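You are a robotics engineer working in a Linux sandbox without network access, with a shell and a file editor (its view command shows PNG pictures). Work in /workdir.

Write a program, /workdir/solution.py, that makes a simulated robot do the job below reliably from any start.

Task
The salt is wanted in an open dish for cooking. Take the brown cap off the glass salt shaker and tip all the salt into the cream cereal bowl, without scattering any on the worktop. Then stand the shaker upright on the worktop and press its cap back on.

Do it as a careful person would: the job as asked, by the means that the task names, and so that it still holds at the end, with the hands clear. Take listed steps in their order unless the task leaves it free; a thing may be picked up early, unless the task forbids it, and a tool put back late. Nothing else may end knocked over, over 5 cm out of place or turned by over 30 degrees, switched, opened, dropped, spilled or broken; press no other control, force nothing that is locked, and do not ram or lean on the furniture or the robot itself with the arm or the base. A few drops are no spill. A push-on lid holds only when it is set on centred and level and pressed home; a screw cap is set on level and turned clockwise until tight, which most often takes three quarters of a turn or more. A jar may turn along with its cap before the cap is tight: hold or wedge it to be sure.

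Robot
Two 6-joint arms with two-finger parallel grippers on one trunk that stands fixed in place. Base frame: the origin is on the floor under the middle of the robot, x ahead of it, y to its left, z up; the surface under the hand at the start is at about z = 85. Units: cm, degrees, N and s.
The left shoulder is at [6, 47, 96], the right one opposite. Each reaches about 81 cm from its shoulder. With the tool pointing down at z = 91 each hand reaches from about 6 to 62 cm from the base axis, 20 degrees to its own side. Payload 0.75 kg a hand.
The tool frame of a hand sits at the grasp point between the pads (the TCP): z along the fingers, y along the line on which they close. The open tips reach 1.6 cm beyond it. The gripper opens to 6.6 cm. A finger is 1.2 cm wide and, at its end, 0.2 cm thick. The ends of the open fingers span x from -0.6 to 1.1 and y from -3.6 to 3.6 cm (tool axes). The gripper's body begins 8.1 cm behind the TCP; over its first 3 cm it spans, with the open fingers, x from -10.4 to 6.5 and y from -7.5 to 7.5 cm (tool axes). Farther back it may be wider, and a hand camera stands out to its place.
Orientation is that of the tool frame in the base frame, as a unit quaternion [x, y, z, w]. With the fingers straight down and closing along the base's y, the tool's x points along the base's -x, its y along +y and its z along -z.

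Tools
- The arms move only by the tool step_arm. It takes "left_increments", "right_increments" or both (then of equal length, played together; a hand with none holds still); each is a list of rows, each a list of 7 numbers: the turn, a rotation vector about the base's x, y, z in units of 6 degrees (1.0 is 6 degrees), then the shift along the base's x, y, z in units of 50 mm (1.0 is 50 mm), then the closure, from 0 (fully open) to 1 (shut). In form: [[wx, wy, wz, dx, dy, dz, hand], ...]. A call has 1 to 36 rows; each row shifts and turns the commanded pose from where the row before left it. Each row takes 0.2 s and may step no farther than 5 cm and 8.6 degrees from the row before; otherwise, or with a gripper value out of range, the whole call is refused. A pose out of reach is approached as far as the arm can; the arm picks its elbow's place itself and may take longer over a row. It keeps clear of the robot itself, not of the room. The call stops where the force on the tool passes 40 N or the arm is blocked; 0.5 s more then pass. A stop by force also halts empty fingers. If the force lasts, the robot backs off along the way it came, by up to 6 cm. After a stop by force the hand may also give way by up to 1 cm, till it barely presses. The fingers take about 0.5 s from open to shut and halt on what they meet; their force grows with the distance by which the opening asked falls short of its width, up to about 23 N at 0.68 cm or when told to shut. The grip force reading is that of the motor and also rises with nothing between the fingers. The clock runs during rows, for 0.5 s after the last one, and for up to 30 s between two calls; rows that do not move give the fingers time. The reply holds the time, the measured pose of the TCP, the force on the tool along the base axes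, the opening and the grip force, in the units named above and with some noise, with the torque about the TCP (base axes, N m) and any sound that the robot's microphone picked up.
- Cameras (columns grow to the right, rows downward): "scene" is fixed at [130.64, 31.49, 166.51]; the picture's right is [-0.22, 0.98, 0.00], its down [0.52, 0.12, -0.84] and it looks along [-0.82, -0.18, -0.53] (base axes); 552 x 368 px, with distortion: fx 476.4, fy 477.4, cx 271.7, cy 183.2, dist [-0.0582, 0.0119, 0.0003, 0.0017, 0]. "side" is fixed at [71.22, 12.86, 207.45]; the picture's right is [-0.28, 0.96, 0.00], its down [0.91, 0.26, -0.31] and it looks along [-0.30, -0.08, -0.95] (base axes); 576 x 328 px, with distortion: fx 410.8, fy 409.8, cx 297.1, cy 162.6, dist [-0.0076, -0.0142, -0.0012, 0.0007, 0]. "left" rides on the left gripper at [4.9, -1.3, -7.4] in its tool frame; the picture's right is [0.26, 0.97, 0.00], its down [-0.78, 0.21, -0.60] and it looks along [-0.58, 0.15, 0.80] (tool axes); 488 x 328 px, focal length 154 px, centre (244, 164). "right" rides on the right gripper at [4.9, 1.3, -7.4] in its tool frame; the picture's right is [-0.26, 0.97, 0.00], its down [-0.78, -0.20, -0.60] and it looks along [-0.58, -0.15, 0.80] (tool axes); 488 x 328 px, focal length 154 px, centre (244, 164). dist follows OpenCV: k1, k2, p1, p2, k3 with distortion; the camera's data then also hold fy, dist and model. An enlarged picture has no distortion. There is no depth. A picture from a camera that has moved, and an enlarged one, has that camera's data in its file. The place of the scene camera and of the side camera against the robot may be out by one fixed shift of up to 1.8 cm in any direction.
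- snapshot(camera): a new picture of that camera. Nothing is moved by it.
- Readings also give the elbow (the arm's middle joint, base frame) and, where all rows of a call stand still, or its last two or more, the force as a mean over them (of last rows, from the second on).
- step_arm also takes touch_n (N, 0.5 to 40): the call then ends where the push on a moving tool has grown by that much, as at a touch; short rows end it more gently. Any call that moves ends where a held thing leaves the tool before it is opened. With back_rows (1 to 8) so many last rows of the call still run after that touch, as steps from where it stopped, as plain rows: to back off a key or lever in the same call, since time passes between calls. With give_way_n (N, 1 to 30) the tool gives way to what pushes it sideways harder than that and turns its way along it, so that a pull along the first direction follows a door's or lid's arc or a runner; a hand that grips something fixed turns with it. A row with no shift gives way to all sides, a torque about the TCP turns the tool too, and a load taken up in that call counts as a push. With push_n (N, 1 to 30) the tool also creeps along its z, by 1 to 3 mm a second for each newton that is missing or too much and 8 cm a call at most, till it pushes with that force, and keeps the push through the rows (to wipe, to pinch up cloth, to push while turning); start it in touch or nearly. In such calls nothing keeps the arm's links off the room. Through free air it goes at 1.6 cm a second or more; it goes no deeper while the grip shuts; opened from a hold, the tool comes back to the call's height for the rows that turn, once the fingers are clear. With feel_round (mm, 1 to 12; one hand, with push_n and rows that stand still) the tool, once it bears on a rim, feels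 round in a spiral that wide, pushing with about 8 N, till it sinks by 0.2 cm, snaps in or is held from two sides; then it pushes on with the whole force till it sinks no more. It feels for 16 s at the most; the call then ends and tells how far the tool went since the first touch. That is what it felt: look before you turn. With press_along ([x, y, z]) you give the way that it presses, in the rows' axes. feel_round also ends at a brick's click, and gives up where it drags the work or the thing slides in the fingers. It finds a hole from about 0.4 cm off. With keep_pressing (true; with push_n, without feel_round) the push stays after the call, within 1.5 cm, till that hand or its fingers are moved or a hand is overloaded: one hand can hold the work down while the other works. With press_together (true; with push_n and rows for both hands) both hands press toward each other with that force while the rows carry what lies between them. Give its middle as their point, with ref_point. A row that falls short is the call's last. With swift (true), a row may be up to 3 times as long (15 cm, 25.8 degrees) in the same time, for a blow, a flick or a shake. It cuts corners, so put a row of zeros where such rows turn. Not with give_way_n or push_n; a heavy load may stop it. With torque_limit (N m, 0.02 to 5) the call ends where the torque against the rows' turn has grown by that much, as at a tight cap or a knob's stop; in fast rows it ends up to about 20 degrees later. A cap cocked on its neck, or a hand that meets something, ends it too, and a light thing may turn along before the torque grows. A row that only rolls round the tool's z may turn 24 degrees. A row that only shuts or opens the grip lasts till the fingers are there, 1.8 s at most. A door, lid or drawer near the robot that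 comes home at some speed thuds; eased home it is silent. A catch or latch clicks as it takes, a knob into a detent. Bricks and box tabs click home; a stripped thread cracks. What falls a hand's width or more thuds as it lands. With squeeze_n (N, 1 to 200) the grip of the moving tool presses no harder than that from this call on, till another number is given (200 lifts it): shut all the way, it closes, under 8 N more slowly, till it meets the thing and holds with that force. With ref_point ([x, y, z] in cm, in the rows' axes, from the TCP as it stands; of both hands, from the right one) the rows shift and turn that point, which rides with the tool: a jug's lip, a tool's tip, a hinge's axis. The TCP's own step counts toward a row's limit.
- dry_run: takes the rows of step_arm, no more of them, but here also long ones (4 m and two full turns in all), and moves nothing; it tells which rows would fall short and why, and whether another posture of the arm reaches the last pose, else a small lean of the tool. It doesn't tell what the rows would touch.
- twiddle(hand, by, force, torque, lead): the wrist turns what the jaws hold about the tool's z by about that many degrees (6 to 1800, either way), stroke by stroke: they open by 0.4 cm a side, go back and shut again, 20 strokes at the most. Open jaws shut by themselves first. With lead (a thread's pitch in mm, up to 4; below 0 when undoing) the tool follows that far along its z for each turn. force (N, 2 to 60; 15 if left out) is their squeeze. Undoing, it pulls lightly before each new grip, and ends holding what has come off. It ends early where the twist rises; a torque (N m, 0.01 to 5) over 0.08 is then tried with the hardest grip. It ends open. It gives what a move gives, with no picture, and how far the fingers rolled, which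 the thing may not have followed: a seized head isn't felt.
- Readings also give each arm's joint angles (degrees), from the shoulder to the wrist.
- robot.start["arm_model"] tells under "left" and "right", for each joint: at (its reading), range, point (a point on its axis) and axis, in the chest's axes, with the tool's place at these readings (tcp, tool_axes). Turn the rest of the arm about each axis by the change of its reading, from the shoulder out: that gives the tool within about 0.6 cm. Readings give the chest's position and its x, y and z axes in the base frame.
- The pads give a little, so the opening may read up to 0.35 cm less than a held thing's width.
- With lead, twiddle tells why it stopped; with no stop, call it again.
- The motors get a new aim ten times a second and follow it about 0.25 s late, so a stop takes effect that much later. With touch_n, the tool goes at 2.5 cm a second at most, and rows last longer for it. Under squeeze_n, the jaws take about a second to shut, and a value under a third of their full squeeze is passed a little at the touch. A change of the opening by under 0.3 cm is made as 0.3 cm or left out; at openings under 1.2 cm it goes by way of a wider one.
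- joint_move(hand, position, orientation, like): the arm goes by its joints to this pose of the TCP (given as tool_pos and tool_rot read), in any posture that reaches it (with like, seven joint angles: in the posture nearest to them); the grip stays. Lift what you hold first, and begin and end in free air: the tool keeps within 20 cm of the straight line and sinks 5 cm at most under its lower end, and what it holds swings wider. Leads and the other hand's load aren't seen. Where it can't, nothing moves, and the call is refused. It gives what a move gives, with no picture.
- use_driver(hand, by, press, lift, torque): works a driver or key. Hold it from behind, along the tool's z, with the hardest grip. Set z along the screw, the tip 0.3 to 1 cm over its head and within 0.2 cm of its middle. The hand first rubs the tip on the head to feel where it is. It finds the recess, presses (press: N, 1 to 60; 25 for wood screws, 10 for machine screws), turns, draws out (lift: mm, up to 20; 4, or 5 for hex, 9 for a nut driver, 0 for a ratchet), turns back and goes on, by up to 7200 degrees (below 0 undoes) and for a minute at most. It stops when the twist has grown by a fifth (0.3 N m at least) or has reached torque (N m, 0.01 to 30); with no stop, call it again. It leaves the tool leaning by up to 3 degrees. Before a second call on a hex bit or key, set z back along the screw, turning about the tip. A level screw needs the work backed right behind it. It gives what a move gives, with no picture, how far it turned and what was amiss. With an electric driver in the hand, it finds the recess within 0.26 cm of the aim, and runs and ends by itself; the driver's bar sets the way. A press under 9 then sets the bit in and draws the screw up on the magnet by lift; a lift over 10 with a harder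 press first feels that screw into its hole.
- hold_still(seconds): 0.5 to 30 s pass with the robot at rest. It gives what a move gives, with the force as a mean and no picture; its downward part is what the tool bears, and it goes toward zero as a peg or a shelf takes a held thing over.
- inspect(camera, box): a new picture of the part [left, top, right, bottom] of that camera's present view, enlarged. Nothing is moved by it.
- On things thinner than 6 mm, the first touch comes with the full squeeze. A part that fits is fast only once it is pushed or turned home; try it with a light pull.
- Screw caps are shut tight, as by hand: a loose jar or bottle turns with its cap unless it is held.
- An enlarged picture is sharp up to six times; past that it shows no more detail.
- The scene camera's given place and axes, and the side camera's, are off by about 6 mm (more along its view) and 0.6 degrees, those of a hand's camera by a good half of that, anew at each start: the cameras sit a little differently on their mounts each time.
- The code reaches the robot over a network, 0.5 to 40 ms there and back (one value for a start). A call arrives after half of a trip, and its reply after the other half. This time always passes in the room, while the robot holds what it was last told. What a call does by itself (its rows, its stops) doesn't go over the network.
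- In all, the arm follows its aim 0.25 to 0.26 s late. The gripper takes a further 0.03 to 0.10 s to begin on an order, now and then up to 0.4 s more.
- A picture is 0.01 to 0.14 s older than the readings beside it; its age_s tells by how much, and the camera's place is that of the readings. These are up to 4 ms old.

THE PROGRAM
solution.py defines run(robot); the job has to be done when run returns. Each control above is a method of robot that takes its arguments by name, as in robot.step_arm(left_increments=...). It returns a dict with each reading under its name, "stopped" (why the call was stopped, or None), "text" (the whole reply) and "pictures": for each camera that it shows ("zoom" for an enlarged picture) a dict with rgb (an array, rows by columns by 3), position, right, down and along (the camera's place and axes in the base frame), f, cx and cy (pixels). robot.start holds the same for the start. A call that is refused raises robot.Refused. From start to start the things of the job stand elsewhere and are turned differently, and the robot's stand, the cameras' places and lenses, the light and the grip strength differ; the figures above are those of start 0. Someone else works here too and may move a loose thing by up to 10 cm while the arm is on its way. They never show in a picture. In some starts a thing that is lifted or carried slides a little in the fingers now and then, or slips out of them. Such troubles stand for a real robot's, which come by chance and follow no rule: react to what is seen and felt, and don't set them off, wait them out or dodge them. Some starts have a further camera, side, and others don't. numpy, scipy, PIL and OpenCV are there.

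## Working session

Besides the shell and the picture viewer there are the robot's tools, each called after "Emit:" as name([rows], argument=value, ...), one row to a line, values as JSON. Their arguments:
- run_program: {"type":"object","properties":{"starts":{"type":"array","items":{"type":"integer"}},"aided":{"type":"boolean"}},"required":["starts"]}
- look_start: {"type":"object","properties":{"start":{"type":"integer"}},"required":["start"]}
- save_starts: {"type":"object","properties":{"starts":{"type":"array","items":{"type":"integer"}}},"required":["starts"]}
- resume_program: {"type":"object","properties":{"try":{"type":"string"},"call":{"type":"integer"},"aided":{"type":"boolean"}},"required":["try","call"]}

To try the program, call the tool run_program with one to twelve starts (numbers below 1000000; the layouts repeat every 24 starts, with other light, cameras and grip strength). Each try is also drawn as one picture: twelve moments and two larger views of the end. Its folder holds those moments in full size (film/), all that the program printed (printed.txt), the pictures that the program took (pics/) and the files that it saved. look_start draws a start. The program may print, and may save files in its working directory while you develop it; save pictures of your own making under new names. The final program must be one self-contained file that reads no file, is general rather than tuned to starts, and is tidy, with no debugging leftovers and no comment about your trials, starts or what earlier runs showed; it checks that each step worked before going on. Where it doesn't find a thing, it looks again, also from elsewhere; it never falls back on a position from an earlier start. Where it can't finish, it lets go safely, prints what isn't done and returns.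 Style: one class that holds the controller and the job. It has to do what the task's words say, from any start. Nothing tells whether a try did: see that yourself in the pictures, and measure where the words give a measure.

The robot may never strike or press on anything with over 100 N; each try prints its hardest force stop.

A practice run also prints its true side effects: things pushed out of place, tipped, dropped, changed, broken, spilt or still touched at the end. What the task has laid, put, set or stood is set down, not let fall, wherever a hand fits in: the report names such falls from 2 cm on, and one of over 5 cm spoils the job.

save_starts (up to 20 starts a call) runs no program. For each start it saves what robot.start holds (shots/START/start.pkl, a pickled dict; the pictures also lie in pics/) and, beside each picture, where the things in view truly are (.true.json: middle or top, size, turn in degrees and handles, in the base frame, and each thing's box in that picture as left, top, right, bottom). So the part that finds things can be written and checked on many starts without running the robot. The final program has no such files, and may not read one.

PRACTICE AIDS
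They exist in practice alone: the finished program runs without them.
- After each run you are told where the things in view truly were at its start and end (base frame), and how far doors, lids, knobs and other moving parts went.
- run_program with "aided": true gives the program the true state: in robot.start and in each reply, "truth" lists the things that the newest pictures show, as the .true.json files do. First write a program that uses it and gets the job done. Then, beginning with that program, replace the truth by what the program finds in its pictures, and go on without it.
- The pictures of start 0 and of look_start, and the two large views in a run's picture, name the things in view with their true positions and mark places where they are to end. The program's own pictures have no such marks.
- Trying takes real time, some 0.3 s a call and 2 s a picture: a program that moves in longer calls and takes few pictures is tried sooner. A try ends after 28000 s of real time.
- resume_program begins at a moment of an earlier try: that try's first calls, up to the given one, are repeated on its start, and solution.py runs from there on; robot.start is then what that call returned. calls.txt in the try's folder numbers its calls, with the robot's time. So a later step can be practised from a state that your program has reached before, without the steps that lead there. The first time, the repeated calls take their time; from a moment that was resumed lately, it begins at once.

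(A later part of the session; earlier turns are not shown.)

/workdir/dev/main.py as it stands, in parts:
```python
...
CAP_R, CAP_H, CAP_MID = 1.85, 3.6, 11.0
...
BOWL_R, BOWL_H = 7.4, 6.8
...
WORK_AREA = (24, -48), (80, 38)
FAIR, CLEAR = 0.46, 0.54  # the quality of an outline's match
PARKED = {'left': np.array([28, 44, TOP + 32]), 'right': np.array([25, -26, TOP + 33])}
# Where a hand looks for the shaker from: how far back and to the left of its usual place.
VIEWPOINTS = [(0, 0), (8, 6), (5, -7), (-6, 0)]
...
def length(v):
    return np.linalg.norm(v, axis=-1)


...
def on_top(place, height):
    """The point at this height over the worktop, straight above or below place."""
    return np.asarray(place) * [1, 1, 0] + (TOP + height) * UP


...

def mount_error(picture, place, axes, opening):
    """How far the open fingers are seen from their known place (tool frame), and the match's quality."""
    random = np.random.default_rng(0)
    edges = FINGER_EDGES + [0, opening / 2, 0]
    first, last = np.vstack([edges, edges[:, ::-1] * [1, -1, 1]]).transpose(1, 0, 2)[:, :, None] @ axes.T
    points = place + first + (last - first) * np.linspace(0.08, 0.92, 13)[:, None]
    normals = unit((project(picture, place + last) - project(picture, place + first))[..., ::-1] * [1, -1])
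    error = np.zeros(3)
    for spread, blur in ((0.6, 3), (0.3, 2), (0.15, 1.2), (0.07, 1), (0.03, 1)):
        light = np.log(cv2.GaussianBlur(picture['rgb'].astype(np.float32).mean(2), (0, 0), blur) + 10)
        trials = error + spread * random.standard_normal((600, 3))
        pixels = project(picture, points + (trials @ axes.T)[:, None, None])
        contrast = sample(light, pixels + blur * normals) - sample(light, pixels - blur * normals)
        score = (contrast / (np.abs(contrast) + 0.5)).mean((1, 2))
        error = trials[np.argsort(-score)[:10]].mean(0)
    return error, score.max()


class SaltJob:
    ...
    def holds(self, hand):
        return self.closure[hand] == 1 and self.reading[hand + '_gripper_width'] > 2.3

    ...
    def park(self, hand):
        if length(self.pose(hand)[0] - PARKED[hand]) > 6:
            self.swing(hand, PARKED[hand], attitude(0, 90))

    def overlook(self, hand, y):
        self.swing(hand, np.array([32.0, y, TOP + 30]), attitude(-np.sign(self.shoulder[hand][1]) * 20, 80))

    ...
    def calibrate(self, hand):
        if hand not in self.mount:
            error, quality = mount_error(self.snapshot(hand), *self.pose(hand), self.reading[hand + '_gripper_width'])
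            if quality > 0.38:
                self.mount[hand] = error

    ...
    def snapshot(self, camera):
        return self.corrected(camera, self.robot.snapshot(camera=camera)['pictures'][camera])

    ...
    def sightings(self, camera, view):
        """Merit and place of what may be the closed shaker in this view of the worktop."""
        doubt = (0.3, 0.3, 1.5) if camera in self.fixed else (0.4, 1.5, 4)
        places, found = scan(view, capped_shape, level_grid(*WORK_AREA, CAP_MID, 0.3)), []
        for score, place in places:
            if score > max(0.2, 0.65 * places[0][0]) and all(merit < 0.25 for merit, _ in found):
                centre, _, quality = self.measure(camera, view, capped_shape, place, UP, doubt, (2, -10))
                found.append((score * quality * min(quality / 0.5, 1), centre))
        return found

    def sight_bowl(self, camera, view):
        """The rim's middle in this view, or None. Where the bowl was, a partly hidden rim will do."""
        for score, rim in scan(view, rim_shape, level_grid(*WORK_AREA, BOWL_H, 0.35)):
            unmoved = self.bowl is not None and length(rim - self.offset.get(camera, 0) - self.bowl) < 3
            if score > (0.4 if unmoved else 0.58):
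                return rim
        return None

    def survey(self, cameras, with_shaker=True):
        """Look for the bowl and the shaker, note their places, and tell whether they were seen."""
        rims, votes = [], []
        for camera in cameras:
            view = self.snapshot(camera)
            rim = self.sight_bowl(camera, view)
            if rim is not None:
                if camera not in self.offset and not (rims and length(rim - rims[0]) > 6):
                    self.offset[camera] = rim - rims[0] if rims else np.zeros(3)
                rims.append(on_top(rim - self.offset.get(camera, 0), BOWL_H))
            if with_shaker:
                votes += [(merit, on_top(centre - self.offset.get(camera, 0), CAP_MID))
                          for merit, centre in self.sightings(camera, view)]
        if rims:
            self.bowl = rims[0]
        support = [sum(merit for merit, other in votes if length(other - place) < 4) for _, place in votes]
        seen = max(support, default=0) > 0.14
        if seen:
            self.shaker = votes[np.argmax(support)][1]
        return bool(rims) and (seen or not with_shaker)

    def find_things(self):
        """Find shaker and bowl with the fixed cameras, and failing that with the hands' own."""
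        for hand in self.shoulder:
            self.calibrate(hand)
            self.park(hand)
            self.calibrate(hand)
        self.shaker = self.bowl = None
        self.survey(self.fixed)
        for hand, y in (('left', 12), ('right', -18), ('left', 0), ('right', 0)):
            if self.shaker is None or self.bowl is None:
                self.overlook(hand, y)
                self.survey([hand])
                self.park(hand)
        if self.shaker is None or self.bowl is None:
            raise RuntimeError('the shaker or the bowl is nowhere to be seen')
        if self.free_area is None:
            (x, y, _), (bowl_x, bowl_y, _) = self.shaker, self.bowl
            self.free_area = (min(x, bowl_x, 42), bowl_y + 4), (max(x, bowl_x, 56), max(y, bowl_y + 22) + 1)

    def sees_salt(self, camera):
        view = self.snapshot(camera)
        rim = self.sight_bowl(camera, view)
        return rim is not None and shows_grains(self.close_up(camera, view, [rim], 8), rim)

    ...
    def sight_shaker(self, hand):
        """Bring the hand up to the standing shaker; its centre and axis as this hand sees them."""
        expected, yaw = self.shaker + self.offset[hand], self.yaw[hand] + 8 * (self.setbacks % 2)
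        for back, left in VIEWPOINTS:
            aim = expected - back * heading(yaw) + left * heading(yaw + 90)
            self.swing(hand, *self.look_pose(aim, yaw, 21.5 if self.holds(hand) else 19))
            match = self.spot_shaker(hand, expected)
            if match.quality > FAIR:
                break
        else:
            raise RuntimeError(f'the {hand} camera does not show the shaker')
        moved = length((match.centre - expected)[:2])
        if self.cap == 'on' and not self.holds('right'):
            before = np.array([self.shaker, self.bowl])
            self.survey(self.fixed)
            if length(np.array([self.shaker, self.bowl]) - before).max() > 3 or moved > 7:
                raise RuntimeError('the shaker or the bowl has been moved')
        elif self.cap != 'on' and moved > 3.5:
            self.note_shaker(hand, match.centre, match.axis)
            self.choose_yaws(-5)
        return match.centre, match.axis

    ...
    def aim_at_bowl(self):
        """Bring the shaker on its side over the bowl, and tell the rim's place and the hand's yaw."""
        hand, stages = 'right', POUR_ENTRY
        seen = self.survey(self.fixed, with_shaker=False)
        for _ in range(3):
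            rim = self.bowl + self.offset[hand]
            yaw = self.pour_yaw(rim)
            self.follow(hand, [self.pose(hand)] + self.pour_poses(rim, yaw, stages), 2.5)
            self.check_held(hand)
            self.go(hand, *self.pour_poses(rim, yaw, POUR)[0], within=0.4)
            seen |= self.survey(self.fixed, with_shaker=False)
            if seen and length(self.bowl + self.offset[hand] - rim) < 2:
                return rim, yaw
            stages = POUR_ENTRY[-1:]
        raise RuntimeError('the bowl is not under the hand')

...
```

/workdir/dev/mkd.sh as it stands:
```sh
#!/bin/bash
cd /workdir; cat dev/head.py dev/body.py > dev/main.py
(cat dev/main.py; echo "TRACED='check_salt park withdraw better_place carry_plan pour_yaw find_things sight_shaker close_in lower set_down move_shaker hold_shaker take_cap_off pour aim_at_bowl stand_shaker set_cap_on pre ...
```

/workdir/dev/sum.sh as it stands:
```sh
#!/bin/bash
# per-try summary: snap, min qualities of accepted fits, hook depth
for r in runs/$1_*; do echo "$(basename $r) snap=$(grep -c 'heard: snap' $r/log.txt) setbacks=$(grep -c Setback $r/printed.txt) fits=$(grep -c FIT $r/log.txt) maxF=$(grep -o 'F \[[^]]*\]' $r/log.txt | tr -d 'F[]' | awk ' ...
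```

View /workdir/dev/t.png

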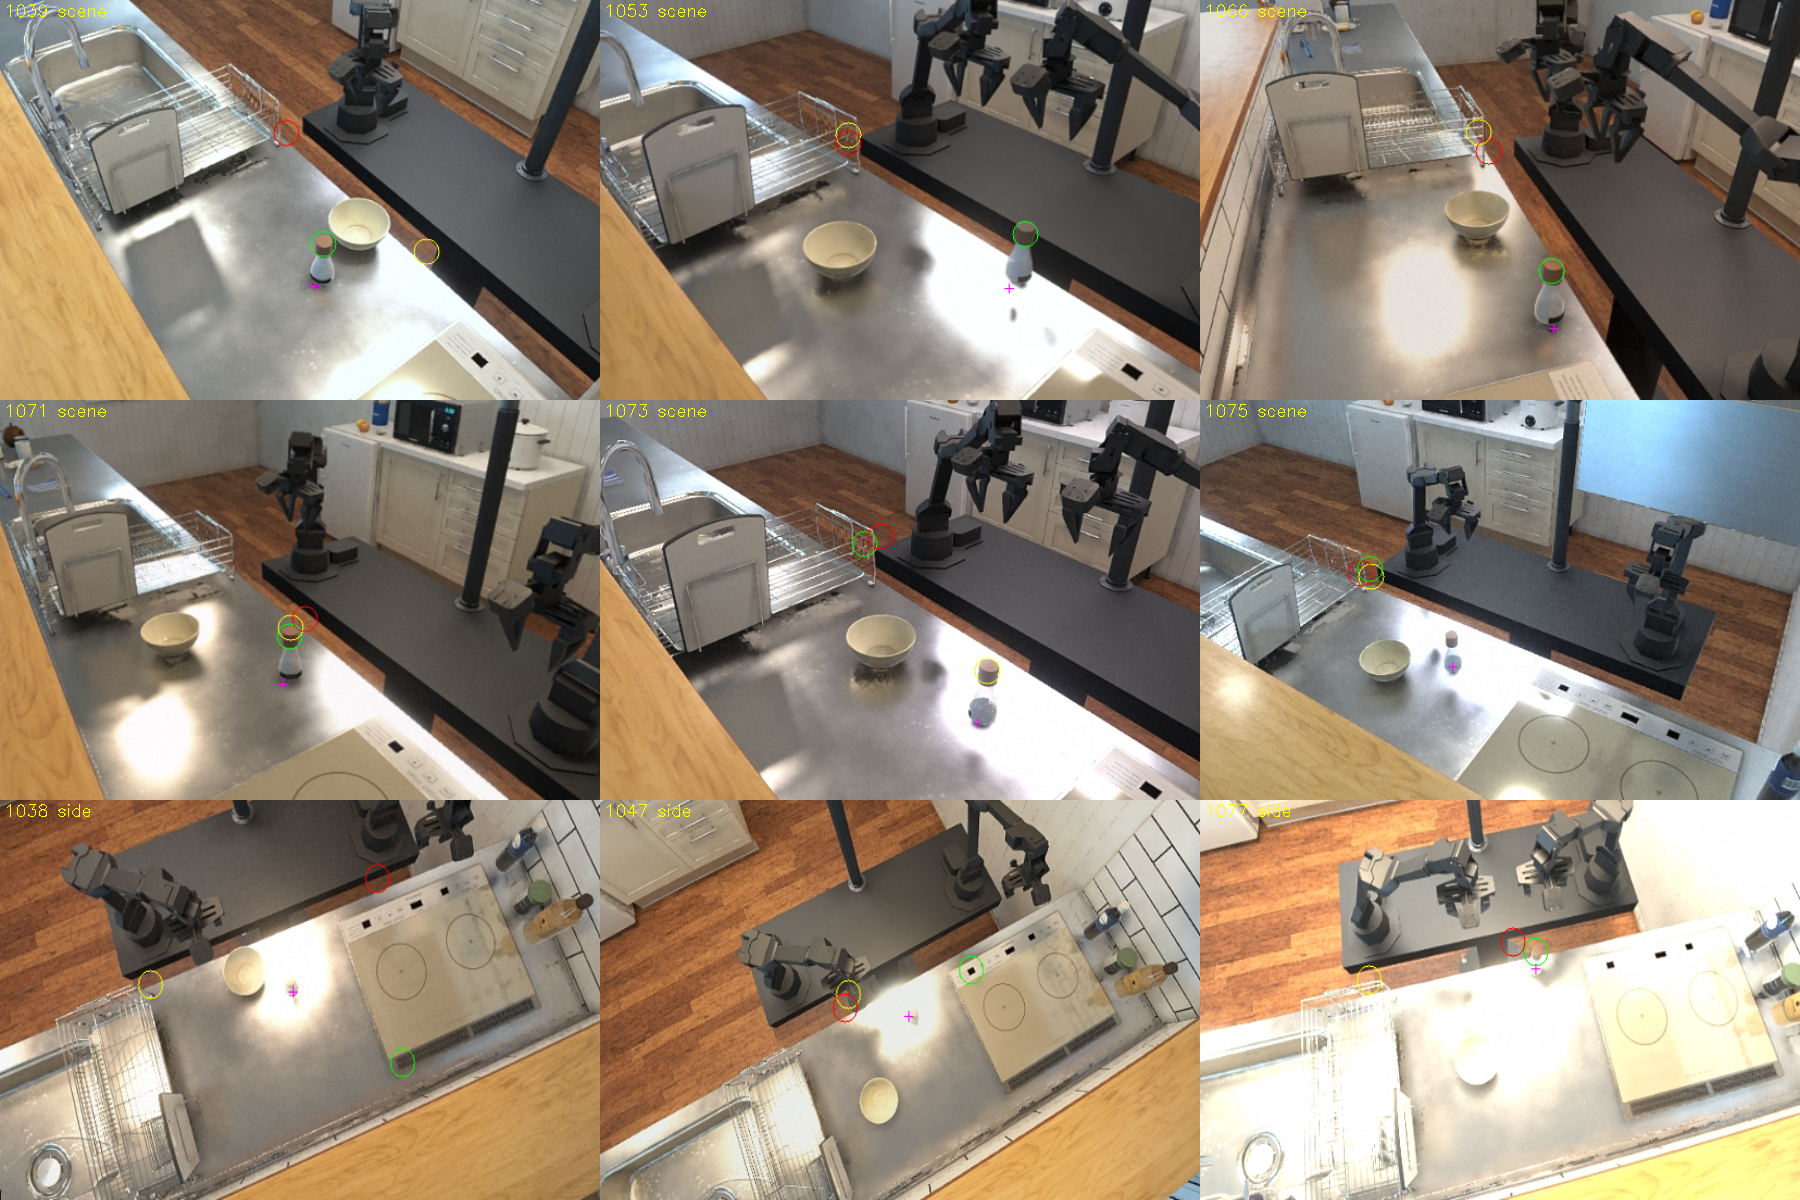

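```bash
cd /workdir; python3 - <<'E'
def sub(path, old, new):
    s=open(path).read()
    assert s.count(old)==1,(path,old,s.count(old))
    open(path,'w').write(s.replace(old,new))
H,B='dev/head.py','dev/body.py'
sub(H,"""FAIR, CLEAR = 0.46, 0.54  # the quality of an outline's match
""","""FAIR, CLEAR = 0.46, 0.54  # the quality of an outline's match
SURE = 0.25  # the merit that sightings of the shaker have to add up to
""")
sub(H,"""def mount_error(""","""def likeliest(votes):
    \"\"\"Of these (merit, place) pairs: the greatest sum of merits near one place, and that place.\"\"\"
    sums = [(sum(merit for merit, other in votes if length(other - place) < 4), place) for _, place in votes]
    return max(sums, key=lambda pair: pair[0], default=(0.0, None))


def mount_error(""")
sub(B,"all(merit < 0.25 for merit, _ in found)","all(merit < SURE for merit, _ in found)")
s=open(B).read()
a=s.index("    def survey(self"); b=s.index("        if self.free_area is None:")
s=s[:a]+'''    def locate_bowl(self, camera, view):
        """The bowl's common place by this view, or None. The bowl also tells how far a camera is off."""
        rim = self.sight_bowl(camera, view)
        if rim is None:
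            return None
        if camera not in self.offset or camera not in self.fixed:
            known = self.bowl is not None and length(rim - self.bowl) < 7
            self.offset[camera] = rim - self.bowl if known else np.zeros(3)
        return on_top(rim - self.offset[camera], BOWL_H)

    def survey(self, cameras, votes=None):
        """Note the bowl's place and tell whether it was seen. Add sightings of the shaker to votes, if given."""
        seen = False
        for camera in cameras:
            view = self.snapshot(camera)
            rim = self.locate_bowl(camera, view)
            if rim is not None and not seen:
                self.bowl, seen = rim, True
            if votes is not None and (rim is not None or (camera in self.fixed and camera in self.offset)):
                votes += [(merit, on_top(centre - self.offset[camera], CAP_MID))
                          for merit, centre in self.sightings(camera, view)]
        return seen

    def find_things(self):
        """Find shaker and bowl with the fixed cameras, and while there is doubt with the hands' own."""
        for hand in self.shoulder:
            self.calibrate(hand)
            self.park(hand)
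            self.calibrate(hand)
        self.bowl, votes = None, []
        self.survey(self.fixed, votes)
        for hand, y in (('left', 12), ('right', -18), ('left', 0), ('right', 0)):
            if self.bowl is None or likeliest(votes)[0] < SURE * (1 + self.setbacks):
                self.overlook(hand, y)
                self.survey([hand], votes)
                self.park(hand)
        merit, self.shaker = likeliest(votes)
        if self.bowl is None or merit < SURE:
            raise RuntimeError('the shaker or the bowl is nowhere to be seen')
'''+s[b:]
open(B,'w').write(s)
sub(B,"""    def sees_salt(self, camera):
""","""    def check_unmoved(self, seen):
        \"\"\"Make sure that bowl and shaker stand as planned, now that a hand has seen the shaker here.\"\"\"
        bowl, votes = self.bowl, []
        self.survey(self.fixed, votes)
        merit, place = likeliest([vote for vote in votes if length(vote[1] - seen) < 8])
        moved = length((seen - self.shaker)[:2]) > 3.5 + 2 * self.setbacks
        if merit > SURE:
            moved, self.shaker = length(place - self.shaker) > 3, place
        if moved or length(self.bowl - bowl) > 3:
            raise RuntimeError('the shaker or the bowl is not where it was seen')

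    def sees_salt(self, camera):
""")
sub(B,"""        moved = length((match.centre - expected)[:2])
        if self.cap == 'on' and not self.holds('right'):
            before = np.array([self.shaker, self.bowl])
            self.survey(self.fixed)
            if length(np.array([self.shaker, self.bowl]) - before).max() > 3 or moved > 7:
                raise RuntimeError('the shaker or the bowl has been moved')
        elif self.cap != 'on' and moved > 3.5:
""","""        if self.cap == 'on' and not self.holds('right'):
            self.check_unmoved(match.centre - self.offset[hand])
        elif self.cap != 'on' and length((match.centre - expected)[:2]) > 3.5:
""")
s=open(B).read().replace("self.survey(self.fixed, with_shaker=False)","self.survey(self.fixed)"); open(B,'w').write(s)
E
sed -i "s/TRACED='check_salt/TRACED='overlook check_unmoved check_salt/" dev/mkd.sh; cat dev/e12.py; dev/mkd.sh e12; grep -n "with_shaker" dev/main.py; awk 'length>120{print FILENAME": "FNR": "length}' dev/main.py
```

```text
_init = SaltJob.__init__
def init_(self, robot):
    _init(self, robot); self.fixed = ['scene']
SaltJob.__init__ = init_
_cs = SaltJob.check_salt
def cs_(self):
    _cs(self); print('salt by scene', self.salt_seen)
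    self.overlook('right', self.bowl[1]); print('salt by hand', self.sees_salt('right')); self.park('right')
SaltJob.check_salt = cs_
```

```bash
cd /workdir; head -4 dev/e12.py > dev/e16.py; dev/mkd.sh e16; python3 -c "import ast;ast.parse(open('solution.py').read())"
```

```text
(no output)
```

Emit:
run_program(starts=[1073,1075,1053,1039,1071,1066,55,1077], aided=true)

```text
start 1073: the program ran to its end; ended at 213 s after 217 calls; force stops 0; side effects: none; picture: runs/039_start1073/film.png
truly, at the start (base frame, cm): salt shaker middle [47.0, 10.3, 90.2], turned 4.0 degrees; cereal bowl middle [51.1, -15.8, 88.4], turned -35.0 degrees; middle worktop top [60.0, -1.0, 85.0], turned -90.0 degrees; lid middle [47.0, 10.3, 96.0], turned 4.0 degrees
truly, at the end (base frame, cm): salt shaker middle [48.5, 9.9, 90.2], turned 0.0 degrees; cereal bowl middle [51.1, -15.8, 88.4], turned -35.0 degrees; middle worktop top [60.0, -1.0, 85.0], turned -90.0 degrees; right plus key middle [39.0, 45.6, 85.7], slid to -0.0 (shut 0.0, open 0.2); right minus key middle [39.0, 49.8, 85.7], slid to -0.0 (shut 0.0, open 0.2); right ring button middle [39.0, 54.0, 85.7], slid to -0.0 (shut 0.0, open 0.2); lid middle [48.5, 9.9, 96.0], turned 7.0 degrees
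truly, parts that move: right plus key slides from 0 (shut) to 2 (open) mm: -0 at the start, -0 to -0 on the way, -0 at the end; right minus key slides from 0 (shut) to 2 (open) mm: -0 at the start, -0 to -0 on the way, -0 at the end; right ring button slides from 0 (shut) to 2 (open) mm: -0 at the start, -0 to -0 on the way, -0 at the end; cutlery drawer slides from 0 (shut) to 400 (open) mm: 0 at the start, 0 to 0 on the way, 0 at the end; grill control flap turns from 0 (shut) to 42 (open) degrees: -0 at the start, -0 to -0 on the way, -0 at the end
Setback: stopped in row 7 (right hand): the held thing left the tool; the commanded pose is now the measured one
Setback: the shaker is no longer where it was seen

start 1075: the program ran to its end; ended at 161 s after 160 calls; force stops 0; side effects: none; picture: runs/039_start1075/film.png
truly, at the start (base frame, cm): salt shaker middle [48.2, -2.0, 90.2], turned -83.0 degrees; cereal bowl middle [60.9, -16.9, 88.4], turned 96.0 degrees; middle worktop top [60.0, -11.0, 85.0], turned -90.0 degrees; right ring button middle [39.0, 44.0, 85.7], slid to -0.0 (shut 0.0, open 0.2); lid middle [48.2, -2.0, 96.0], turned -83.0 degrees; right minus key middle [39.0, 39.8, 85.7], slid to -0.0 (shut 0.0, open 0.2); right plus key middle [39.0, 35.6, 85.7], slid to -0.0 (shut 0.0, open 0.2); left plus key middle [39.0, 67.6, 85.7], slid to -0.0 (shut 0.0, open 0.2); left minus key middle [39.0, 71.8, 85.7], slid to -0.0 (shut 0.0, open 0.2); left ring button middle [39.0, 76.0, 85.7], slid to -0.0 (shut 0.0, open 0.2)
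truly, at the end (base frame, cm): salt shaker middle [49.4, -2.7, 90.2], turned -80.0 degrees; cereal bowl middle [60.9, -16.9, 88.4], turned 96.0 degrees; middle worktop top [60.0, -11.0, 85.0], turned -90.0 degrees; right ring button middle [39.0, 44.0, 85.7], slid to -0.0 (shut 0.0, open 0.2); right minus key middle [39.0, 39.8, 85.7], slid to -0.0 (shut 0.0, open 0.2); right plus key middle [39.0, 35.6, 85.7], slid to -0.0 (shut 0.0, open 0.2); left plus key middle [39.0, 67.6, 85.7], slid to -0.0 (shut 0.0, open 0.2); lid middle [49.4, -2.7, 96.0], turned -77.0 degrees; left minus key middle [39.0, 71.8, 85.7], slid to -0.0 (shut 0.0, open 0.2)
truly, parts that move: right ring button slides from 0 (shut) to 2 (open) mm: -0 at the start, -0 to -0 on the way, -0 at the end; right minus key slides from 0 (shut) to 2 (open) mm: -0 at the start, -0 to -0 on the way, -0 at the end; right plus key slides from 0 (shut) to 2 (open) mm: -0 at the start, -0 to -0 on the way, -0 at the end; left plus key slides from 0 (shut) to 2 (open) mm: -0 at the start, -0 to -0 on the way, -0 at the end; left minus key slides from 0 (shut) to 2 (open) mm: -0 at the start, -0 to -0 on the way, -0 at the end; left ring button slides from 0 (shut) to 2 (open) mm: -0 at the start, -0 to -0 on the way, -0 at the end; cutlery drawer slides from 0 (shut) to 400 (open) mm: 0 at the start, 0 to 0 on the way, 0 at the end; grill control flap turns from 0 (shut) to 42 (open) degrees: -0 at the start, -0 to -0 on the way, -0 at the end

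start 1053: the program ran to its end; ended at 143 s after 148 calls; force stops 0; side effects: none; picture: runs/039_start1053/film.png
truly, at the start (base frame, cm): salt shaker middle [33.6, 12.3, 90.2], turned -164.0 degrees; cereal bowl middle [59.3, -13.9, 88.4], turned 167.0 degrees; middle worktop top [60.0, -1.0, 85.0], turned -90.0 degrees; lid middle [33.6, 12.3, 96.0], turned -164.0 degrees
truly, at the end (base frame, cm): salt shaker middle [34.3, 11.7, 90.2], turned -163.0 degrees; cereal bowl middle [59.3, -13.9, 88.4], turned 167.0 degrees; middle worktop top [60.0, -1.0, 85.0], turned -90.0 degrees; right plus key middle [39.0, 45.6, 85.7], slid to -0.0 (shut 0.0, open 0.2); right minus key middle [39.0, 49.8, 85.7], slid to -0.0 (shut 0.0, open 0.2); lid middle [34.3, 11.7, 96.0], turned -165.0 degrees
truly, parts that move: right plus key slides from 0 (shut) to 2 (open) mm: -0 at the start, -0 to -0 on the way, -0 at the end; right minus key slides from 0 (shut) to 2 (open) mm: -0 at the start, -0 to -0 on the way, -0 at the end; right ring button slides from 0 (shut) to 2 (open) mm: -0 at the start, -0 to -0 on the way, -0 at the end; hob power button slides from 0 (shut) to 2 (open) mm: -0 at the start, -0 to -0 on the way, -0 at the end; grill control flap turns from 0 (shut) to 42 (open) degrees: -0 at the start, -0 to -0 on the way, -0 at the end; cutlery drawer slides from 0 (shut) to 400 (open) mm: 0 at the start, 0 to 0 on the way, 0 at the end

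start 1039: the program ran to its end; ended at 190 s after 205 calls; force stops 0; side effects: none; picture: runs/039_start1039/film.png
truly, at the start (base frame, cm): salt shaker middle [52.0, -6.1, 90.2], turned 115.0 degrees; cereal bowl middle [37.9, -10.0, 88.4], turned -95.0 degrees; middle worktop top [60.0, -11.0, 85.0], turned -90.0 degrees; right ring button middle [39.0, 44.0, 85.7], slid to -0.0 (shut 0.0, open 0.2); right minus key middle [39.0, 39.8, 85.7], slid to -0.0 (shut 0.0, open 0.2); lid middle [52.0, -6.1, 96.0], turned 115.0 degrees; right plus key middle [39.0, 35.6, 85.7], slid to -0.0 (shut 0.0, open 0.2); left plus key middle [39.0, 67.6, 85.7], slid to -0.0 (shut 0.0, open 0.2); left minus key middle [39.0, 71.8, 85.7], slid to -0.0 (shut 0.0, open 0.2); left ring button middle [39.0, 76.0, 85.7], slid to -0.0 (shut 0.0, open 0.2)
truly, at the end (base frame, cm): salt shaker middle [38.9, 9.3, 90.2], turned 114.0 degrees; cereal bowl middle [37.9, -10.0, 88.4], turned -95.0 degrees; middle worktop top [60.0, -11.0, 85.0], turned -90.0 degrees; right ring button middle [39.0, 44.0, 85.7], slid to -0.0 (shut 0.0, open 0.2); right minus key middle [39.0, 39.8, 85.7], slid to -0.0 (shut 0.0, open 0.2); right plus key middle [39.0, 35.6, 85.7], slid to -0.0 (shut 0.0, open 0.2); lid middle [38.9, 9.3, 96.0], turned 122.0 degrees
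truly, parts that move: right ring button slides from 0 (shut) to 2 (open) mm: -0 at the start, -0 to -0 on the way, -0 at the end; right minus key slides from 0 (shut) to 2 (open) mm: -0 at the start, -0 to -0 on the way, -0 at the end; right plus key slides from 0 (shut) to 2 (open) mm: -0 at the start, -0 to -0 on the way, -0 at the end; left plus key slides from 0 (shut) to 2 (open) mm: -0 at the start, -0 to -0 on the way, -0 at the end; left minus key slides from 0 (shut) to 2 (open) mm: -0 at the start, -0 to -0 on the way, -0 at the end; left ring button slides from 0 (shut) to 2 (open) mm: -0 at the start, -0 to -0 on the way, -0 at the end; cutlery drawer slides from 0 (shut) to 400 (open) mm: 0 at the start, 0 to 0 on the way, 0 at the end; grill control flap turns from 0 (shut) to 42 (open) degrees: -0 at the start, -0 to -0 on the way, -0 at the end

start 1071: the program ran to its end; ended at 131 s after 134 calls; force stops 0; side effects: none; picture: runs/039_start1071/film.png
truly, at the start (base frame, cm): salt shaker middle [44.0, -1.3, 90.2], turned 150.0 degrees; cereal bowl middle [64.1, -26.4, 88.4], turned -48.0 degrees; middle worktop top [60.0, -11.0, 85.0], turned -90.0 degrees; lid middle [44.0, -1.3, 96.0], turned 150.0 degrees; right ring button middle [39.0, 44.0, 85.7], slid to -0.0 (shut 0.0, open 0.2); right minus key middle [39.0, 39.8, 85.7], slid to -0.0 (shut 0.0, open 0.2); right plus key middle [39.0, 35.6, 85.7], slid to -0.0 (shut 0.0, open 0.2); left plus key middle [39.0, 67.6, 85.7], slid to -0.0 (shut 0.0, open 0.2); left minus key middle [39.0, 71.8, 85.7], slid to -0.0 (shut 0.0, open 0.2); left ring button middle [39.0, 76.0, 85.7], slid to -0.0 (shut 0.0, open 0.2)
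truly, at the end (base frame, cm): salt shaker middle [44.9, -1.7, 90.2], turned 149.0 degrees; cereal bowl middle [64.1, -26.4, 88.4], turned -48.0 degrees; middle worktop top [60.0, -11.0, 85.0], turned -90.0 degrees; right ring button middle [39.0, 44.0, 85.7], slid to -0.0 (shut 0.0, open 0.2); right minus key middle [39.0, 39.8, 85.7], slid to -0.0 (shut 0.0, open 0.2); right plus key middle [39.0, 35.6, 85.7], slid to -0.0 (shut 0.0, open 0.2); lid middle [44.9, -1.7, 96.0], turned 151.0 degrees
truly, parts that move: right ring button slides from 0 (shut) to 2 (open) mm: -0 at the start, -0 to -0 on the way, -0 at the end; right minus key slides from 0 (shut) to 2 (open) mm: -0 at the start, -0 to -0 on the way, -0 at the end; right plus key slides from 0 (shut) to 2 (open) mm: -0 at the start, -0 to -0 on the way, -0 at the end; left plus key slides from 0 (shut) to 2 (open) mm: -0 at the start, -0 to -0 on the way, -0 at the end; left minus key slides from 0 (shut) to 2 (open) mm: -0 at the start, -0 to -0 on the way, -0 at the end; left ring button slides from 0 (shut) to 2 (open) mm: -0 at the start, -0 to -0 on the way, -0 at the end; cutlery drawer slides from 0 (shut) to 400 (open) mm: 0 at the start, 0 to 0 on the way, 0 at the end; grill control flap turns from 0 (shut) to 42 (open) degrees: -0 at the start, -0 to -0 on the way, -0 at the end

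start 1066: the program ran to its end; ended at 144 s after 141 calls; force stops 0; side effects: none; picture: runs/039_start1066/film.png
truly, at the start (base frame, cm): salt shaker middle [37.3, 18.8, 90.2], turned -134.0 degrees; cereal bowl middle [43.4, -11.1, 88.4], turned 126.0 degrees; middle worktop top [60.0, -1.0, 85.0], turned -90.0 degrees; lid middle [37.3, 18.8, 96.0], turned -134.0 degrees
truly, at the end (base frame, cm): salt shaker middle [38.0, 18.2, 90.2], turned -128.0 degrees; cereal bowl middle [43.4, -11.1, 88.4], turned 126.0 degrees; middle worktop top [60.0, -1.0, 85.0], turned -90.0 degrees; right plus key middle [39.0, 45.6, 85.7], slid to -0.0 (shut 0.0, open 0.2); right minus key middle [39.0, 49.8, 85.7], slid to -0.0 (shut 0.0, open 0.2); lid middle [38.0, 18.2, 96.0], turned -124.0 degrees; right ring button middle [39.0, 54.0, 85.7], slid to -0.0 (shut 0.0, open 0.2)
truly, parts that move: right plus key slides from 0 (shut) to 2 (open) mm: -0 at the start, -0 to -0 on the way, -0 at the end; right minus key slides from 0 (shut) to 2 (open) mm: -0 at the start, -0 to -0 on the way, -0 at the end; right ring button slides from 0 (shut) to 2 (open) mm: -0 at the start, -0 to -0 on the way, -0 at the end; cutlery drawer slides from 0 (shut) to 400 (open) mm: 0 at the start, 0 to 0 on the way, 0 at the end; grill control flap turns from 0 (shut) to 42 (open) degrees: -0 at the start, -0 to -0 on the way, -0 at the end

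start 55: the program ran to its end; ended at 177 s after 185 calls; force stops 0; side effects: none; picture: runs/039_start55/film.png
truly, at the start (base frame, cm): salt shaker middle [52.0, -6.1, 90.2], turned 115.0 degrees; cereal bowl middle [37.9, -10.0, 88.4], turned -95.0 degrees; middle worktop top [60.0, -11.0, 85.0], turned -90.0 degrees; right ring button middle [39.0, 44.0, 85.7], slid to -0.0 (shut 0.0, open 0.2); right minus key middle [39.0, 39.8, 85.7], slid to -0.0 (shut 0.0, open 0.2); lid middle [52.0, -6.1, 96.0], turned 115.0 degrees; right plus key middle [39.0, 35.6, 85.7], slid to -0.0 (shut 0.0, open 0.2); left plus key middle [39.0, 67.6, 85.7], slid to -0.0 (shut 0.0, open 0.2); left minus key middle [39.0, 71.8, 85.7], slid to -0.0 (shut 0.0, open 0.2)
truly, at the end (base frame, cm): salt shaker middle [40.1, 11.8, 90.2], turned 120.0 degrees; cereal bowl middle [37.9, -10.0, 88.4], turned -95.0 degrees; middle worktop top [60.0, -11.0, 85.0], turned -90.0 degrees; right ring button middle [39.0, 44.0, 85.7], slid to -0.0 (shut 0.0, open 0.2); right minus key middle [39.0, 39.8, 85.7], slid to -0.0 (shut 0.0, open 0.2); right plus key middle [39.0, 35.6, 85.7], slid to -0.0 (shut 0.0, open 0.2); lid middle [40.1, 11.8, 96.0], turned 121.0 degrees; left plus key middle [39.0, 67.6, 85.7], slid to -0.0 (shut 0.0, open 0.2); left minus key middle [39.0, 71.8, 85.7], slid to -0.0 (shut 0.0, open 0.2)
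truly, parts that move: right ring button slides from 0 (shut) to 2 (open) mm: -0 at the start, -0 to -0 on the way, -0 at the end; right minus key slides from 0 (shut) to 2 (open) mm: -0 at the start, -0 to -0 on the way, -0 at the end; right plus key slides from 0 (shut) to 2 (open) mm: -0 at the start, -0 to -0 on the way, -0 at the end; left plus key slides from 0 (shut) to 2 (open) mm: -0 at the start, -0 to -0 on the way, -0 at the end; left minus key slides from 0 (shut) to 2 (open) mm: -0 at the start, -0 to -0 on the way, -0 at the end; cutlery drawer slides from 0 (shut) to 400 (open) mm: 0 at the start, 0 to 0 on the way, 0 at the end; grill control flap turns from 0 (shut) to 42 (open) degrees: -0 at the start, -0 to -0 on the way, -0 at the end

start 1077: the program ran to its end; ended at 137 s after 132 calls; force stops 0; side effects: none; picture: runs/039_start1077/film.png
truly, at the start (base frame, cm): salt shaker middle [33.6, 12.3, 90.2], turned -164.0 degrees; cereal bowl middle [59.3, -13.9, 88.4], turned 167.0 degrees; middle worktop top [60.0, -1.0, 85.0], turned -90.0 degrees; lid middle [33.6, 12.3, 96.0], turned -164.0 degrees
truly, at the end (base frame, cm): salt shaker middle [34.7, 11.7, 90.2], turned -164.0 degrees; cereal bowl middle [59.3, -13.9, 88.4], turned 167.0 degrees; middle worktop top [60.0, -1.0, 85.0], turned -90.0 degrees; right plus key middle [39.0, 45.6, 85.7], slid to -0.0 (shut 0.0, open 0.2); right minus key middle [39.0, 49.8, 85.7], slid to -0.0 (shut 0.0, open 0.2); right ring button middle [39.0, 54.0, 85.7], slid to -0.0 (shut 0.0, open 0.2); lid middle [34.7, 11.7, 96.0], turned -159.0 degrees
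truly, parts that move: right plus key slides from 0 (shut) to 2 (open) mm: -0 at the start, -0 to -0 on the way, -0 at the end; right minus key slides from 0 (shut) to 2 (open) mm: -0 at the start, -0 to -0 on the way, -0 at the end; right ring button slides from 0 (shut) to 2 (open) mm: -0 at the start, -0 to -0 on the way, -0 at the end; hob power button slides from 0 (shut) to 2 (open) mm: -0 at the start, -0 to -0 on the way, -0 at the end; cutlery drawer slides from 0 (shut) to 400 (open) mm: 0 at the start, 0 to 0 on the way, 0 at the end; grill control flap turns from 0 (shut) to 42 (open) degrees: -0 at the start, -0 to -0 on the way, -0 at the end
```

```bash
cd /workdir; dev/sum.sh 039; for s in 1075 1073; do echo == $s; grep -v -E "step [lr] n=" runs/039_start$s/log.txt | cut -c1-200 | head -26; done; grep -n -B12 -A25 "no longer where" runs/039_start1073/log.txt | cut -c1-220 | head -70
```

```text
039_start1039 snap=1 setbacks=0 fits=70 maxF=30
039_start1053 snap=1 setbacks=0 fits=66 maxF=17
039_start1066 snap=1 setbacks=0 fits=51 maxF=30
039_start1071 snap=1 setbacks=0 fits=50 maxF=28
039_start1073 snap=1 setbacks=2 fits=96 maxF=28
039_start1075 snap=1 setbacks=0 fits=60 maxF=31
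039_start1077 snap=1 setbacks=0 fits=29 maxF=20
039_start55 snap=1 setbacks=0 fits=42 maxF=26
== 1075
   0.0  > hold_shaker
   0.0   > find_things
   0.0    > park left
   0.0    > park right
   2.8      #5 SCAN rim_shape 0.84 [ 60.8 -16.8] 0.35 [63.2 37.1] 0.28 [55.2 -2.8] | salt[48.2, -2.0, 90.2]/0 cere[60.9, -16.9, 88.4]/0 lid[48.2, -2.0, 96.0]/0
   2.8      #5 SCAN capped_shape 0.39 [ 33.  -46.5] 0.32 [ 36.3 -42.9] 0.27 [ 37.2 -47.1] | salt[48.2, -2.0, 90.2]/0 cere[60.9, -16.9, 88.4]/0 lid[48.2, -2.0, 96.0]/0
   2.8      #6 FIT0 capped_shape [ 33.15 -46.71  96.08] [-0.5  1. ] d [ 0.15 -0.21  0.08] q 0.29 | salt[48.2, -2.0, 90.2]/0 cere[60.9, -16.9, 88.4]/0 lid[48.2, -2.0, 96.0]/0
   2.8      #7 FIT1 capped_shape [ 36.27 -43.17  96.36] [0.4 0.9] d [-0.03 -0.27  0.36] q 0.28 | salt[48.2, -2.0, 90.2]/0 cere[60.9, -16.9, 88.4]/0 lid[48.2, -2.0, 96.0]/0
   2.8      #8 FIT2 capped_shape [ 37.7  -47.77  96.22] [-1.   1.4] d [ 0.5  -0.67  0.22] q 0.29 | salt[48.2, -2.0, 90.2]/0 cere[60.9, -16.9, 88.4]/0 lid[48.2, -2.0, 96.0]/0
   2.8    > overlook left 12
   8.8      #11 SCAN rim_shape 0.43 [54.5 33.2] 0.35 [53.1 12.2] 0.31 [ 77.9 -18.9] | salt[48.2, -2.0, 90.2]/0 cere[60.9, -16.9, 88.4]/0 lid[48.2, -2.0, 96.0]/0
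   8.8    > park left
  13.2    > overlook right -18
  15.7      #16 SCAN rim_shape 0.49 [ 65.  -16.8] 0.31 [ 75.1 -28.4] 0.30 [ 51.3 -44.8] | salt[48.2, -2.0, 90.2]/0 cere[60.9, -16.9, 88.4]/0 lid[48.2, -2.0, 96.0]/0
  15.7    > park right
  18.4    > overlook left 0
  23.2      #21 SCAN rim_shape 0.72 [ 62.5 -17.2] 0.54 [53.8 31.8] 0.32 [51.7  6.6] | salt[48.2, -2.0, 90.2]/0 cere[60.9, -16.9, 88.4]/0 lid[48.2, -2.0, 96.0]/0
  23.2      #21 SCAN capped_shape 0.80 [49.5 -2.4] 0.32 [27.  3.] 0.21 [53.4 10.8] | salt[48.2, -2.0, 90.2]/0 cere[60.9, -16.9, 88.4]/0 lid[48.2, -2.0, 96.0]/0
  23.2      #22 FIT3 capped_shape [49.07 -2.2  96.12] [-0.6 -1. ] d [-0.43  0.2   0.12] q 0.62 | salt[48.2, -2.0, 90.2]/0 cere[60.9, -16.9, 88.4]/0 lid[48.2, -2.0, 96.0]/0
  23.2    > park left
  28.8   > better_place 1.8
  28.8   > sight_shaker right
  34.9      #28 FIT4 capped_shape [47.2   0.09 97.37] [-1.6 -1.1] d [-0.11  1.95  1.37] q 0.66 | salt[48.2, -2.0, 90.2]/0 cere[60.9, -16.9, 88.4]/0 lid[48.2, -2.0, 96.0]/0
  34.9    > check_unmoved [47.2   0.09 97.37]
  34.9       #29 SCAN rim_shape 0.85 [ 60.4 -16.8] 0.37 [63.6 37.1] 0.34 [ 25.1 -20.3] | salt[48.2, -2.0, 90.2]/0 cere[60.9, -16.9, 88.4]/0 lid[48.2, -2.0, 96.0]/0
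  34.9       #29 SCAN capped_shape 0.38 [ 33.  -46.5] 0.31 [ 36.3 -42.9] 0.28 [ 36.9 -47.4] | salt[48.2, -2.0, 90.2]/0 cere[60.9, -16.9, 88.4]/0 lid[48.2, -2.0, 96.0]/0
== 1073
   0.0  > hold_shaker
   0.0   > find_things
   0.0    > park left
   4.3    > park right
   7.8      #7 SCAN rim_shape 0.86 [ 48.9 -16.8] 0.34 [ 41.9 -45.5] 0.33 [ 79.3 -21.4] | salt[47.0, 10.3, 90.2]/0 cere[51.1, -15.8, 88.4]/0 lid[47.0, 10.3, 96.0]/0
   7.8      #7 SCAN capped_shape 0.37 [ 30.3 -46.5] 0.31 [ 24.  -47.4] 0.31 [ 33.6 -41.7] | salt[47.0, 10.3, 90.2]/0 cere[51.1, -15.8, 88.4]/0 lid[47.0, 10.3, 96.0]/0
   7.8      #8 FIT0 capped_shape [ 30.04 -46.21  95.39] [-2.7  1.3] d [-0.26  0.29 -0.61] q 0.41 | salt[47.0, 10.3, 90.2]/0 cere[51.1, -15.8, 88.4]/0 lid[47.0, 10.3, 96.0]/0
   7.8      #9 FIT1 capped_shape [ 24.07 -47.32  95.82] [ 1.9 -2.2] d [ 0.07  0.08 -0.18] q 0.33 | salt[47.0, 10.3, 90.2]/0 cere[51.1, -15.8, 88.4]/0 lid[47.0, 10.3, 96.0]/0
   7.8      #10 FIT2 capped_shape [ 33.55 -41.51  95.47] [-2.5  1.3] d [-0.05  0.19 -0.53] q 0.33 | salt[47.0, 10.3, 90.2]/0 cere[51.1, -15.8, 88.4]/0 lid[47.0, 10.3, 96.0]/0
   7.8    > overlook left 12
  13.1      #13 SCAN rim_shape 0.38 [ 37.3 -27. ] 0.35 [54.1 13.6] 0.34 [ 39.1 -32.2] | salt[47.0, 10.3, 90.2]/0 cere[51.1, -15.8, 88.4]/0 lid[47.0, 10.3, 96.0]/0
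  13.1    > park left
  17.4    > overlook right -18
  19.8      #18 SCAN rim_shape 0.80 [ 48.9 -16.1] 0.36 [76.5  9.1] 0.35 [76.9 -0.7] | salt[47.0, 10.3, 90.2]/0 cere[51.1, -15.8, 88.4]/0 lid[47.0, 10.3, 96.0]/0
  19.8      #18 SCAN capped_shape 0.21 [51.3 -1.2] 0.18 [79.2 27.6] 0.17 [ 42. -27.] | salt[47.0, 10.3, 90.2]/0 cere[51.1, -15.8, 88.4]/0 lid[47.0, 10.3, 96.0]/0
  19.8      #19 FIT3 capped_shape [51.54 -0.7  95.87] [0.8 1.9] d [ 0.24  0.5  -0.13] q 0.18 | salt[47.0, 10.3, 90.2]/0 cere[51.1, -15.8, 88.4]/0 lid[47.0, 10.3, 96.0]/0
  19.8    > park right
  23.2    > overlook left 0
  27.8      #24 SCAN rim_shape 0.42 [ 51.  -15.8] 0.36 [ 79.7 -30.5] 0.36 [ 33.8 -31.2] | salt[47.0, 10.3, 90.2]/0 cere[51.1, -15.8, 88.4]/0 lid[47.0, 10.3, 96.0]/0
  27.8      #24 SCAN capped_shape 0.45 [48.6  9.9] 0.31 [53.1  9.3] 0.29 [70.5 25.5] | salt[47.0, 10.3, 90.2]/0 cere[51.1, -15.8, 88.4]/0 lid[47.0, 10.3, 96.0]/0
  27.8      #25 FIT4 capped_shape [48.68 10.24 95.98] [-0.8 -2.1] d [ 0.08  0.34 -0.02] q 0.49 | salt[47.0, 10.3, 90.2]/0 cere[51.1, -15.8, 88.4]/0 lid[47.0, 10.3, 96.0]/0
  27.8      #26 FIT5 capped_shape [52.62  9.   96.17] [3.8 0. ] d [-0.48 -0.3   0.17] q 0.18 | salt[47.0, 10.3, 90.2]/0 cere[51.1, -15.8, 88.4]/0 lid[47.0, 10.3, 96.0]/0
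  27.8    > park left
  33.5    > overlook right 0
  37.6      #31 SCAN rim_shape 0.67 [ 50.3 -16.1] 0.43 [ 62.9 -44.1] 0.40 [75.8 28.7] | salt[47.0, 10.3, 90.2]/0 cere[51.1, -15.8, 88.4]/0 lid[47.0, 10.3, 96.0]/0
  37.6      #31 SCAN capped_shape 0.79 [45.3  9.3] 0.34 [48.  12.3] 0.23 [27.3 -4.8] | salt[47.0, 10.3, 90.2]/0 cere[51.1, -15.8, 88.4]/0 lid[47.0, 10.3, 96.0]/0
212- 167.4     #166 FIT64 cap_shape [47.4   9.06 98.58] [-3.3 -0.1] d [0.04 0.01 0.01] q 0.62 | salt[47.6, 10.4, 90.2]/0 cere[51.1, -15.8, 88.4]/0 lid[47.5, 9.4, 99.2]/1
213- 167.4     #167 FIT65 open_shape [47.7  10.07 95.34] [-2.9 -1.3] d [0.06 0.83 1.31] q 0.35 | salt[47.6, 10.4, 90.2]/0 cere[51.1, -15.8, 88.4]/0 lid[47.5, 9.4, 99.2]/1
214- 167.4     #168 FIT66 open_shape [47.7   9.58 95.08] [-5.3  1.4] d [0.06 0.34 1.05] q 0.54 | salt[47.6, 10.4, 90.2]/0 cere[51.1, -15.8, 88.4]/0 lid[47.5, 9.4, 99.2]/1
215- 167.4     #168 FIT67 open_shape [51.05  8.58 94.79] [ 0.8 -7.3] d [ 1.25 -0.4   1.1 ] q 0.15 | salt[47.6, 10.4, 90.2]/0 cere[51.1, -15.8, 88.4]/0 lid[47.5, 9.4, 99.2]/1
216- 167.4     #168 FIT68 open_shape [50.44  9.79 97.95] [ -6.5 -12.4] d [1.01 0.56 2.64] q 0.24 | salt[47.6, 10.4, 90.2]/0 cere[51.1, -15.8, 88.4]/0 lid[47.5, 9.4, 99.2]/1
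217- 167.4     #168 FIT69 open_shape [47.69  9.87 95.24] [-4.2  0.6] d [-0.33  0.38 -0.95] q 0.35 | salt[47.6, 10.4, 90.2]/0 cere[51.1, -15.8, 88.4]/0 lid[47.5, 9.4, 99.2]/1
218- 167.4     #168 FIT70 open_shape [47.69  9.93 95.26] [-3.7 -0.7] d [ 1.31  0.32 -0.55] q 0.33 | salt[47.6, 10.4, 90.2]/0 cere[51.1, -15.8, 88.4]/0 lid[47.5, 9.4, 99.2]/1
219- 167.4     #168 FIT71 open_shape [44.72  9.74 96.96] [ -5.  -17.9] d [-0.76  0.23  2.57] q 0.22 | salt[47.6, 10.4, 90.2]/0 cere[51.1, -15.8, 88.4]/0 lid[47.5, 9.4, 99.2]/1
220- 167.4     #168 FIT72 open_shape [46.07  9.5  93.2 ] [-6.5  1.5] d [0.22 0.23 0.44] q 0.16 | salt[47.6, 10.4, 90.2]/0 cere[51.1, -15.8, 88.4]/0 lid[47.5, 9.4, 99.2]/1
221- 167.4     #168 FIT73 open_shape [47.88  8.91 92.9 ] [-3.   1.5] d [ 0.62 -0.1   1.02] q 0.26 | salt[47.6, 10.4, 90.2]/0 cere[51.1, -15.8, 88.4]/0 lid[47.5, 9.4, 99.2]/1
222- 167.4     #168 FIT74 open_shape [47.9   8.89 92.89] [-1.8  0.6] d [-1.   -0.    0.63] q 0.26 | salt[47.6, 10.4, 90.2]/0 cere[51.1, -15.8, 88.4]/0 lid[47.5, 9.4, 99.2]/1
223- 167.4     #169 FIT75 open_shape [47.68 10.07 95.34] [-3.1 -1. ] d [-0.02  0.48  0.26] q 0.44 | salt[47.6, 10.4, 90.2]/0 cere[51.1, -15.8, 88.4]/0 lid[47.5, 9.4, 99.2]/1
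224: 167.4   ! set_cap_on RuntimeError('the shaker is no longer where it was seen')
225- 167.4  > recover
226- 167.4   > keep_cap_aside
227- 167.4      #170 step l n=3 [ 47.37   9.15 100.76] q [  25.   32.   74.   64.   72. -102.] F [-0. -2. -9.] w 3.51
228- 169.2      #171 step l n=7 [ 50.22  20.9  102.56] q [  10.   30.   75.   65.   87. -106.] F [-19.   2.  -3.] w 3.51
229- 171.1   > let_go right
230- 171.1    > park right
231- 171.1  > set_cap_on
232- 171.1     #173 FIT76 cap_shape [ 50.29  20.69 101.38] [1.1 2.6] d [-0.03  0.01 -0.05] q 0.59 | salt[47.6, 10.4, 90.2]/0 cere[51.1, -15.8, 88.4]/0 lid[50.4, 21.1, 102.0]/5
233- 171.1   > sight_shaker left
234- 171.1      #174 step l n=5 [ 49.66  18.15 106.32] q [ 16.  29.  62.  50.  88. -90.] F [-1.  0. -7.] w 3.51
235- 172.8      #175 step l n=1 [ 49.4   18.03 106.43] q [ 17.  28.  63.  50.  88. -89.] F [24. -6.  5.] w 3.51
236- 173.5      #177 FIT77 open_shape [47.48  9.38 94.23] [-2.3 -0.5] d [-0.1  -0.91 -1.17] q 0.41 | salt[47.6, 10.4, 90.2]/0 cere[51.1, -15.8, 88.4]/0 lid[49.4, 18.4, 105.9]/11
237- 173.5      #178 FIT78 open_shape [47.45  9.27 94.12] [-2.4 -1.7] d [-0.12 -1.03 -1.28] q 0.47 | salt[47.6, 10.4, 90.2]/0 cere[51.1, -15.8, 88.4]/0 lid[49.4, 18.4, 105.9]/11
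238- 173.5      #178 FIT79 open_shape [47.41  9.04 93.9 ] [-2.7 -1.1] d [-2.31 -1.09 -1.06] q 0.47 | salt[47.6, 10.4, 90.2]/0 cere[51.1, -15.8, 88.4]/0 lid[49.4, 18.4, 105.9]/11
239- 173.5      #178 FIT80 open_shape [47.89  9.48 97.2 ] [-3.1  2.4] d [-1.49 -0.55  0.59] q 0.11 | salt[47.6, 10.4, 90.2]/0 cere[51.1, -15.8, 88.4]/0 lid[49.4, 18.4, 105.9]/11
240- 173.5      #178 FIT81 open_shape [47.68 10.29 94.94] [-4.6 -4. ] d [-0.3   0.2  -2.61] q 0.28 | salt[47.6, 10.4, 90.2]/0 cere[51.1, -15.8, 88.4]/0 lid[49.4, 18.4, 105.9]/11
241- 173.5      #178 FIT82 open_shape [47.51  9.88 94.61] [-5.4 -2.3] d [ 1.17 -0.4  -2.62] q 0.31 | salt[47.6, 10.4, 90.2]/0 cere[51.1, -15.8, 88.4]/0 lid[49.4, 18.4, 105.9]/11
242- 173.5      #178 FIT83 open_shape [47.48  9.45 94.25] [-2.4 -1.9] d [ 2.06 -1.02 -1.58] q 0.46 | salt[47.6, 10.4, 90.2]/0 cere[51.1, -15.8, 88.4]/0 lid[49.4, 18.4, 105.9]/11
243- 173.5      #178 FIT84 open_shape [47.32  8.83 93.74] [-3.1 -1.2] d [ 1.56 -1.73 -0.44] q 0.51 | salt[47.6, 10.4, 90.2]/0 cere[51.1, -15.8, 88.4]/0 lid[49.4, 18.4, 105.9]/11
244- 173.5      #178 FIT85 open_shape [47.35  8.9  93.78] [-2.9 -1.2] d [ 0.2  -1.6   0.54] q 0.50 | salt[47.6, 10.4, 90.2]/0 cere[51.1, -15.8, 88.4]/0 lid[49.4, 18.4, 105.9]/11
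245- 173.5      #178 FIT86 open_shape [47.43  9.11 93.98] [-2.4 -1.1] d [-1.37 -1.21  0.41] q 0.47 | salt[47.6, 10.4, 90.2]/0 cere[51.1, -15.8, 88.4]/0 lid[49.4, 18.4, 105.9]/11
246- 173.5      #179 FIT87 open_shape [47.33  8.75 93.66] [-1.7 -1.8] d [ 0.01 -0.08 -0.07] q 0.61 | salt[47.6, 10.4, 90.2]/0 cere[51.1, -15.8, 88.4]/0 lid[49.4, 18.4, 105.9]/11
247- 173.5    = sight_shaker (array([47.33,  8.75, 93.66]), array([-0.03, -0.03,  1.  ]))
248- 173.5     #180 step l n=7 [46.59  8.9  99.29] q [  26.   31.   76.   62.   70. -102.] F [ 3. -0.  6.] w 3.51
249- 176.2     #181 step l n=1 [46.99  8.64 99.14] q [  26.   32.   76.   63.   70. -102.] F [-14.   6.   0.] w 3.51
```

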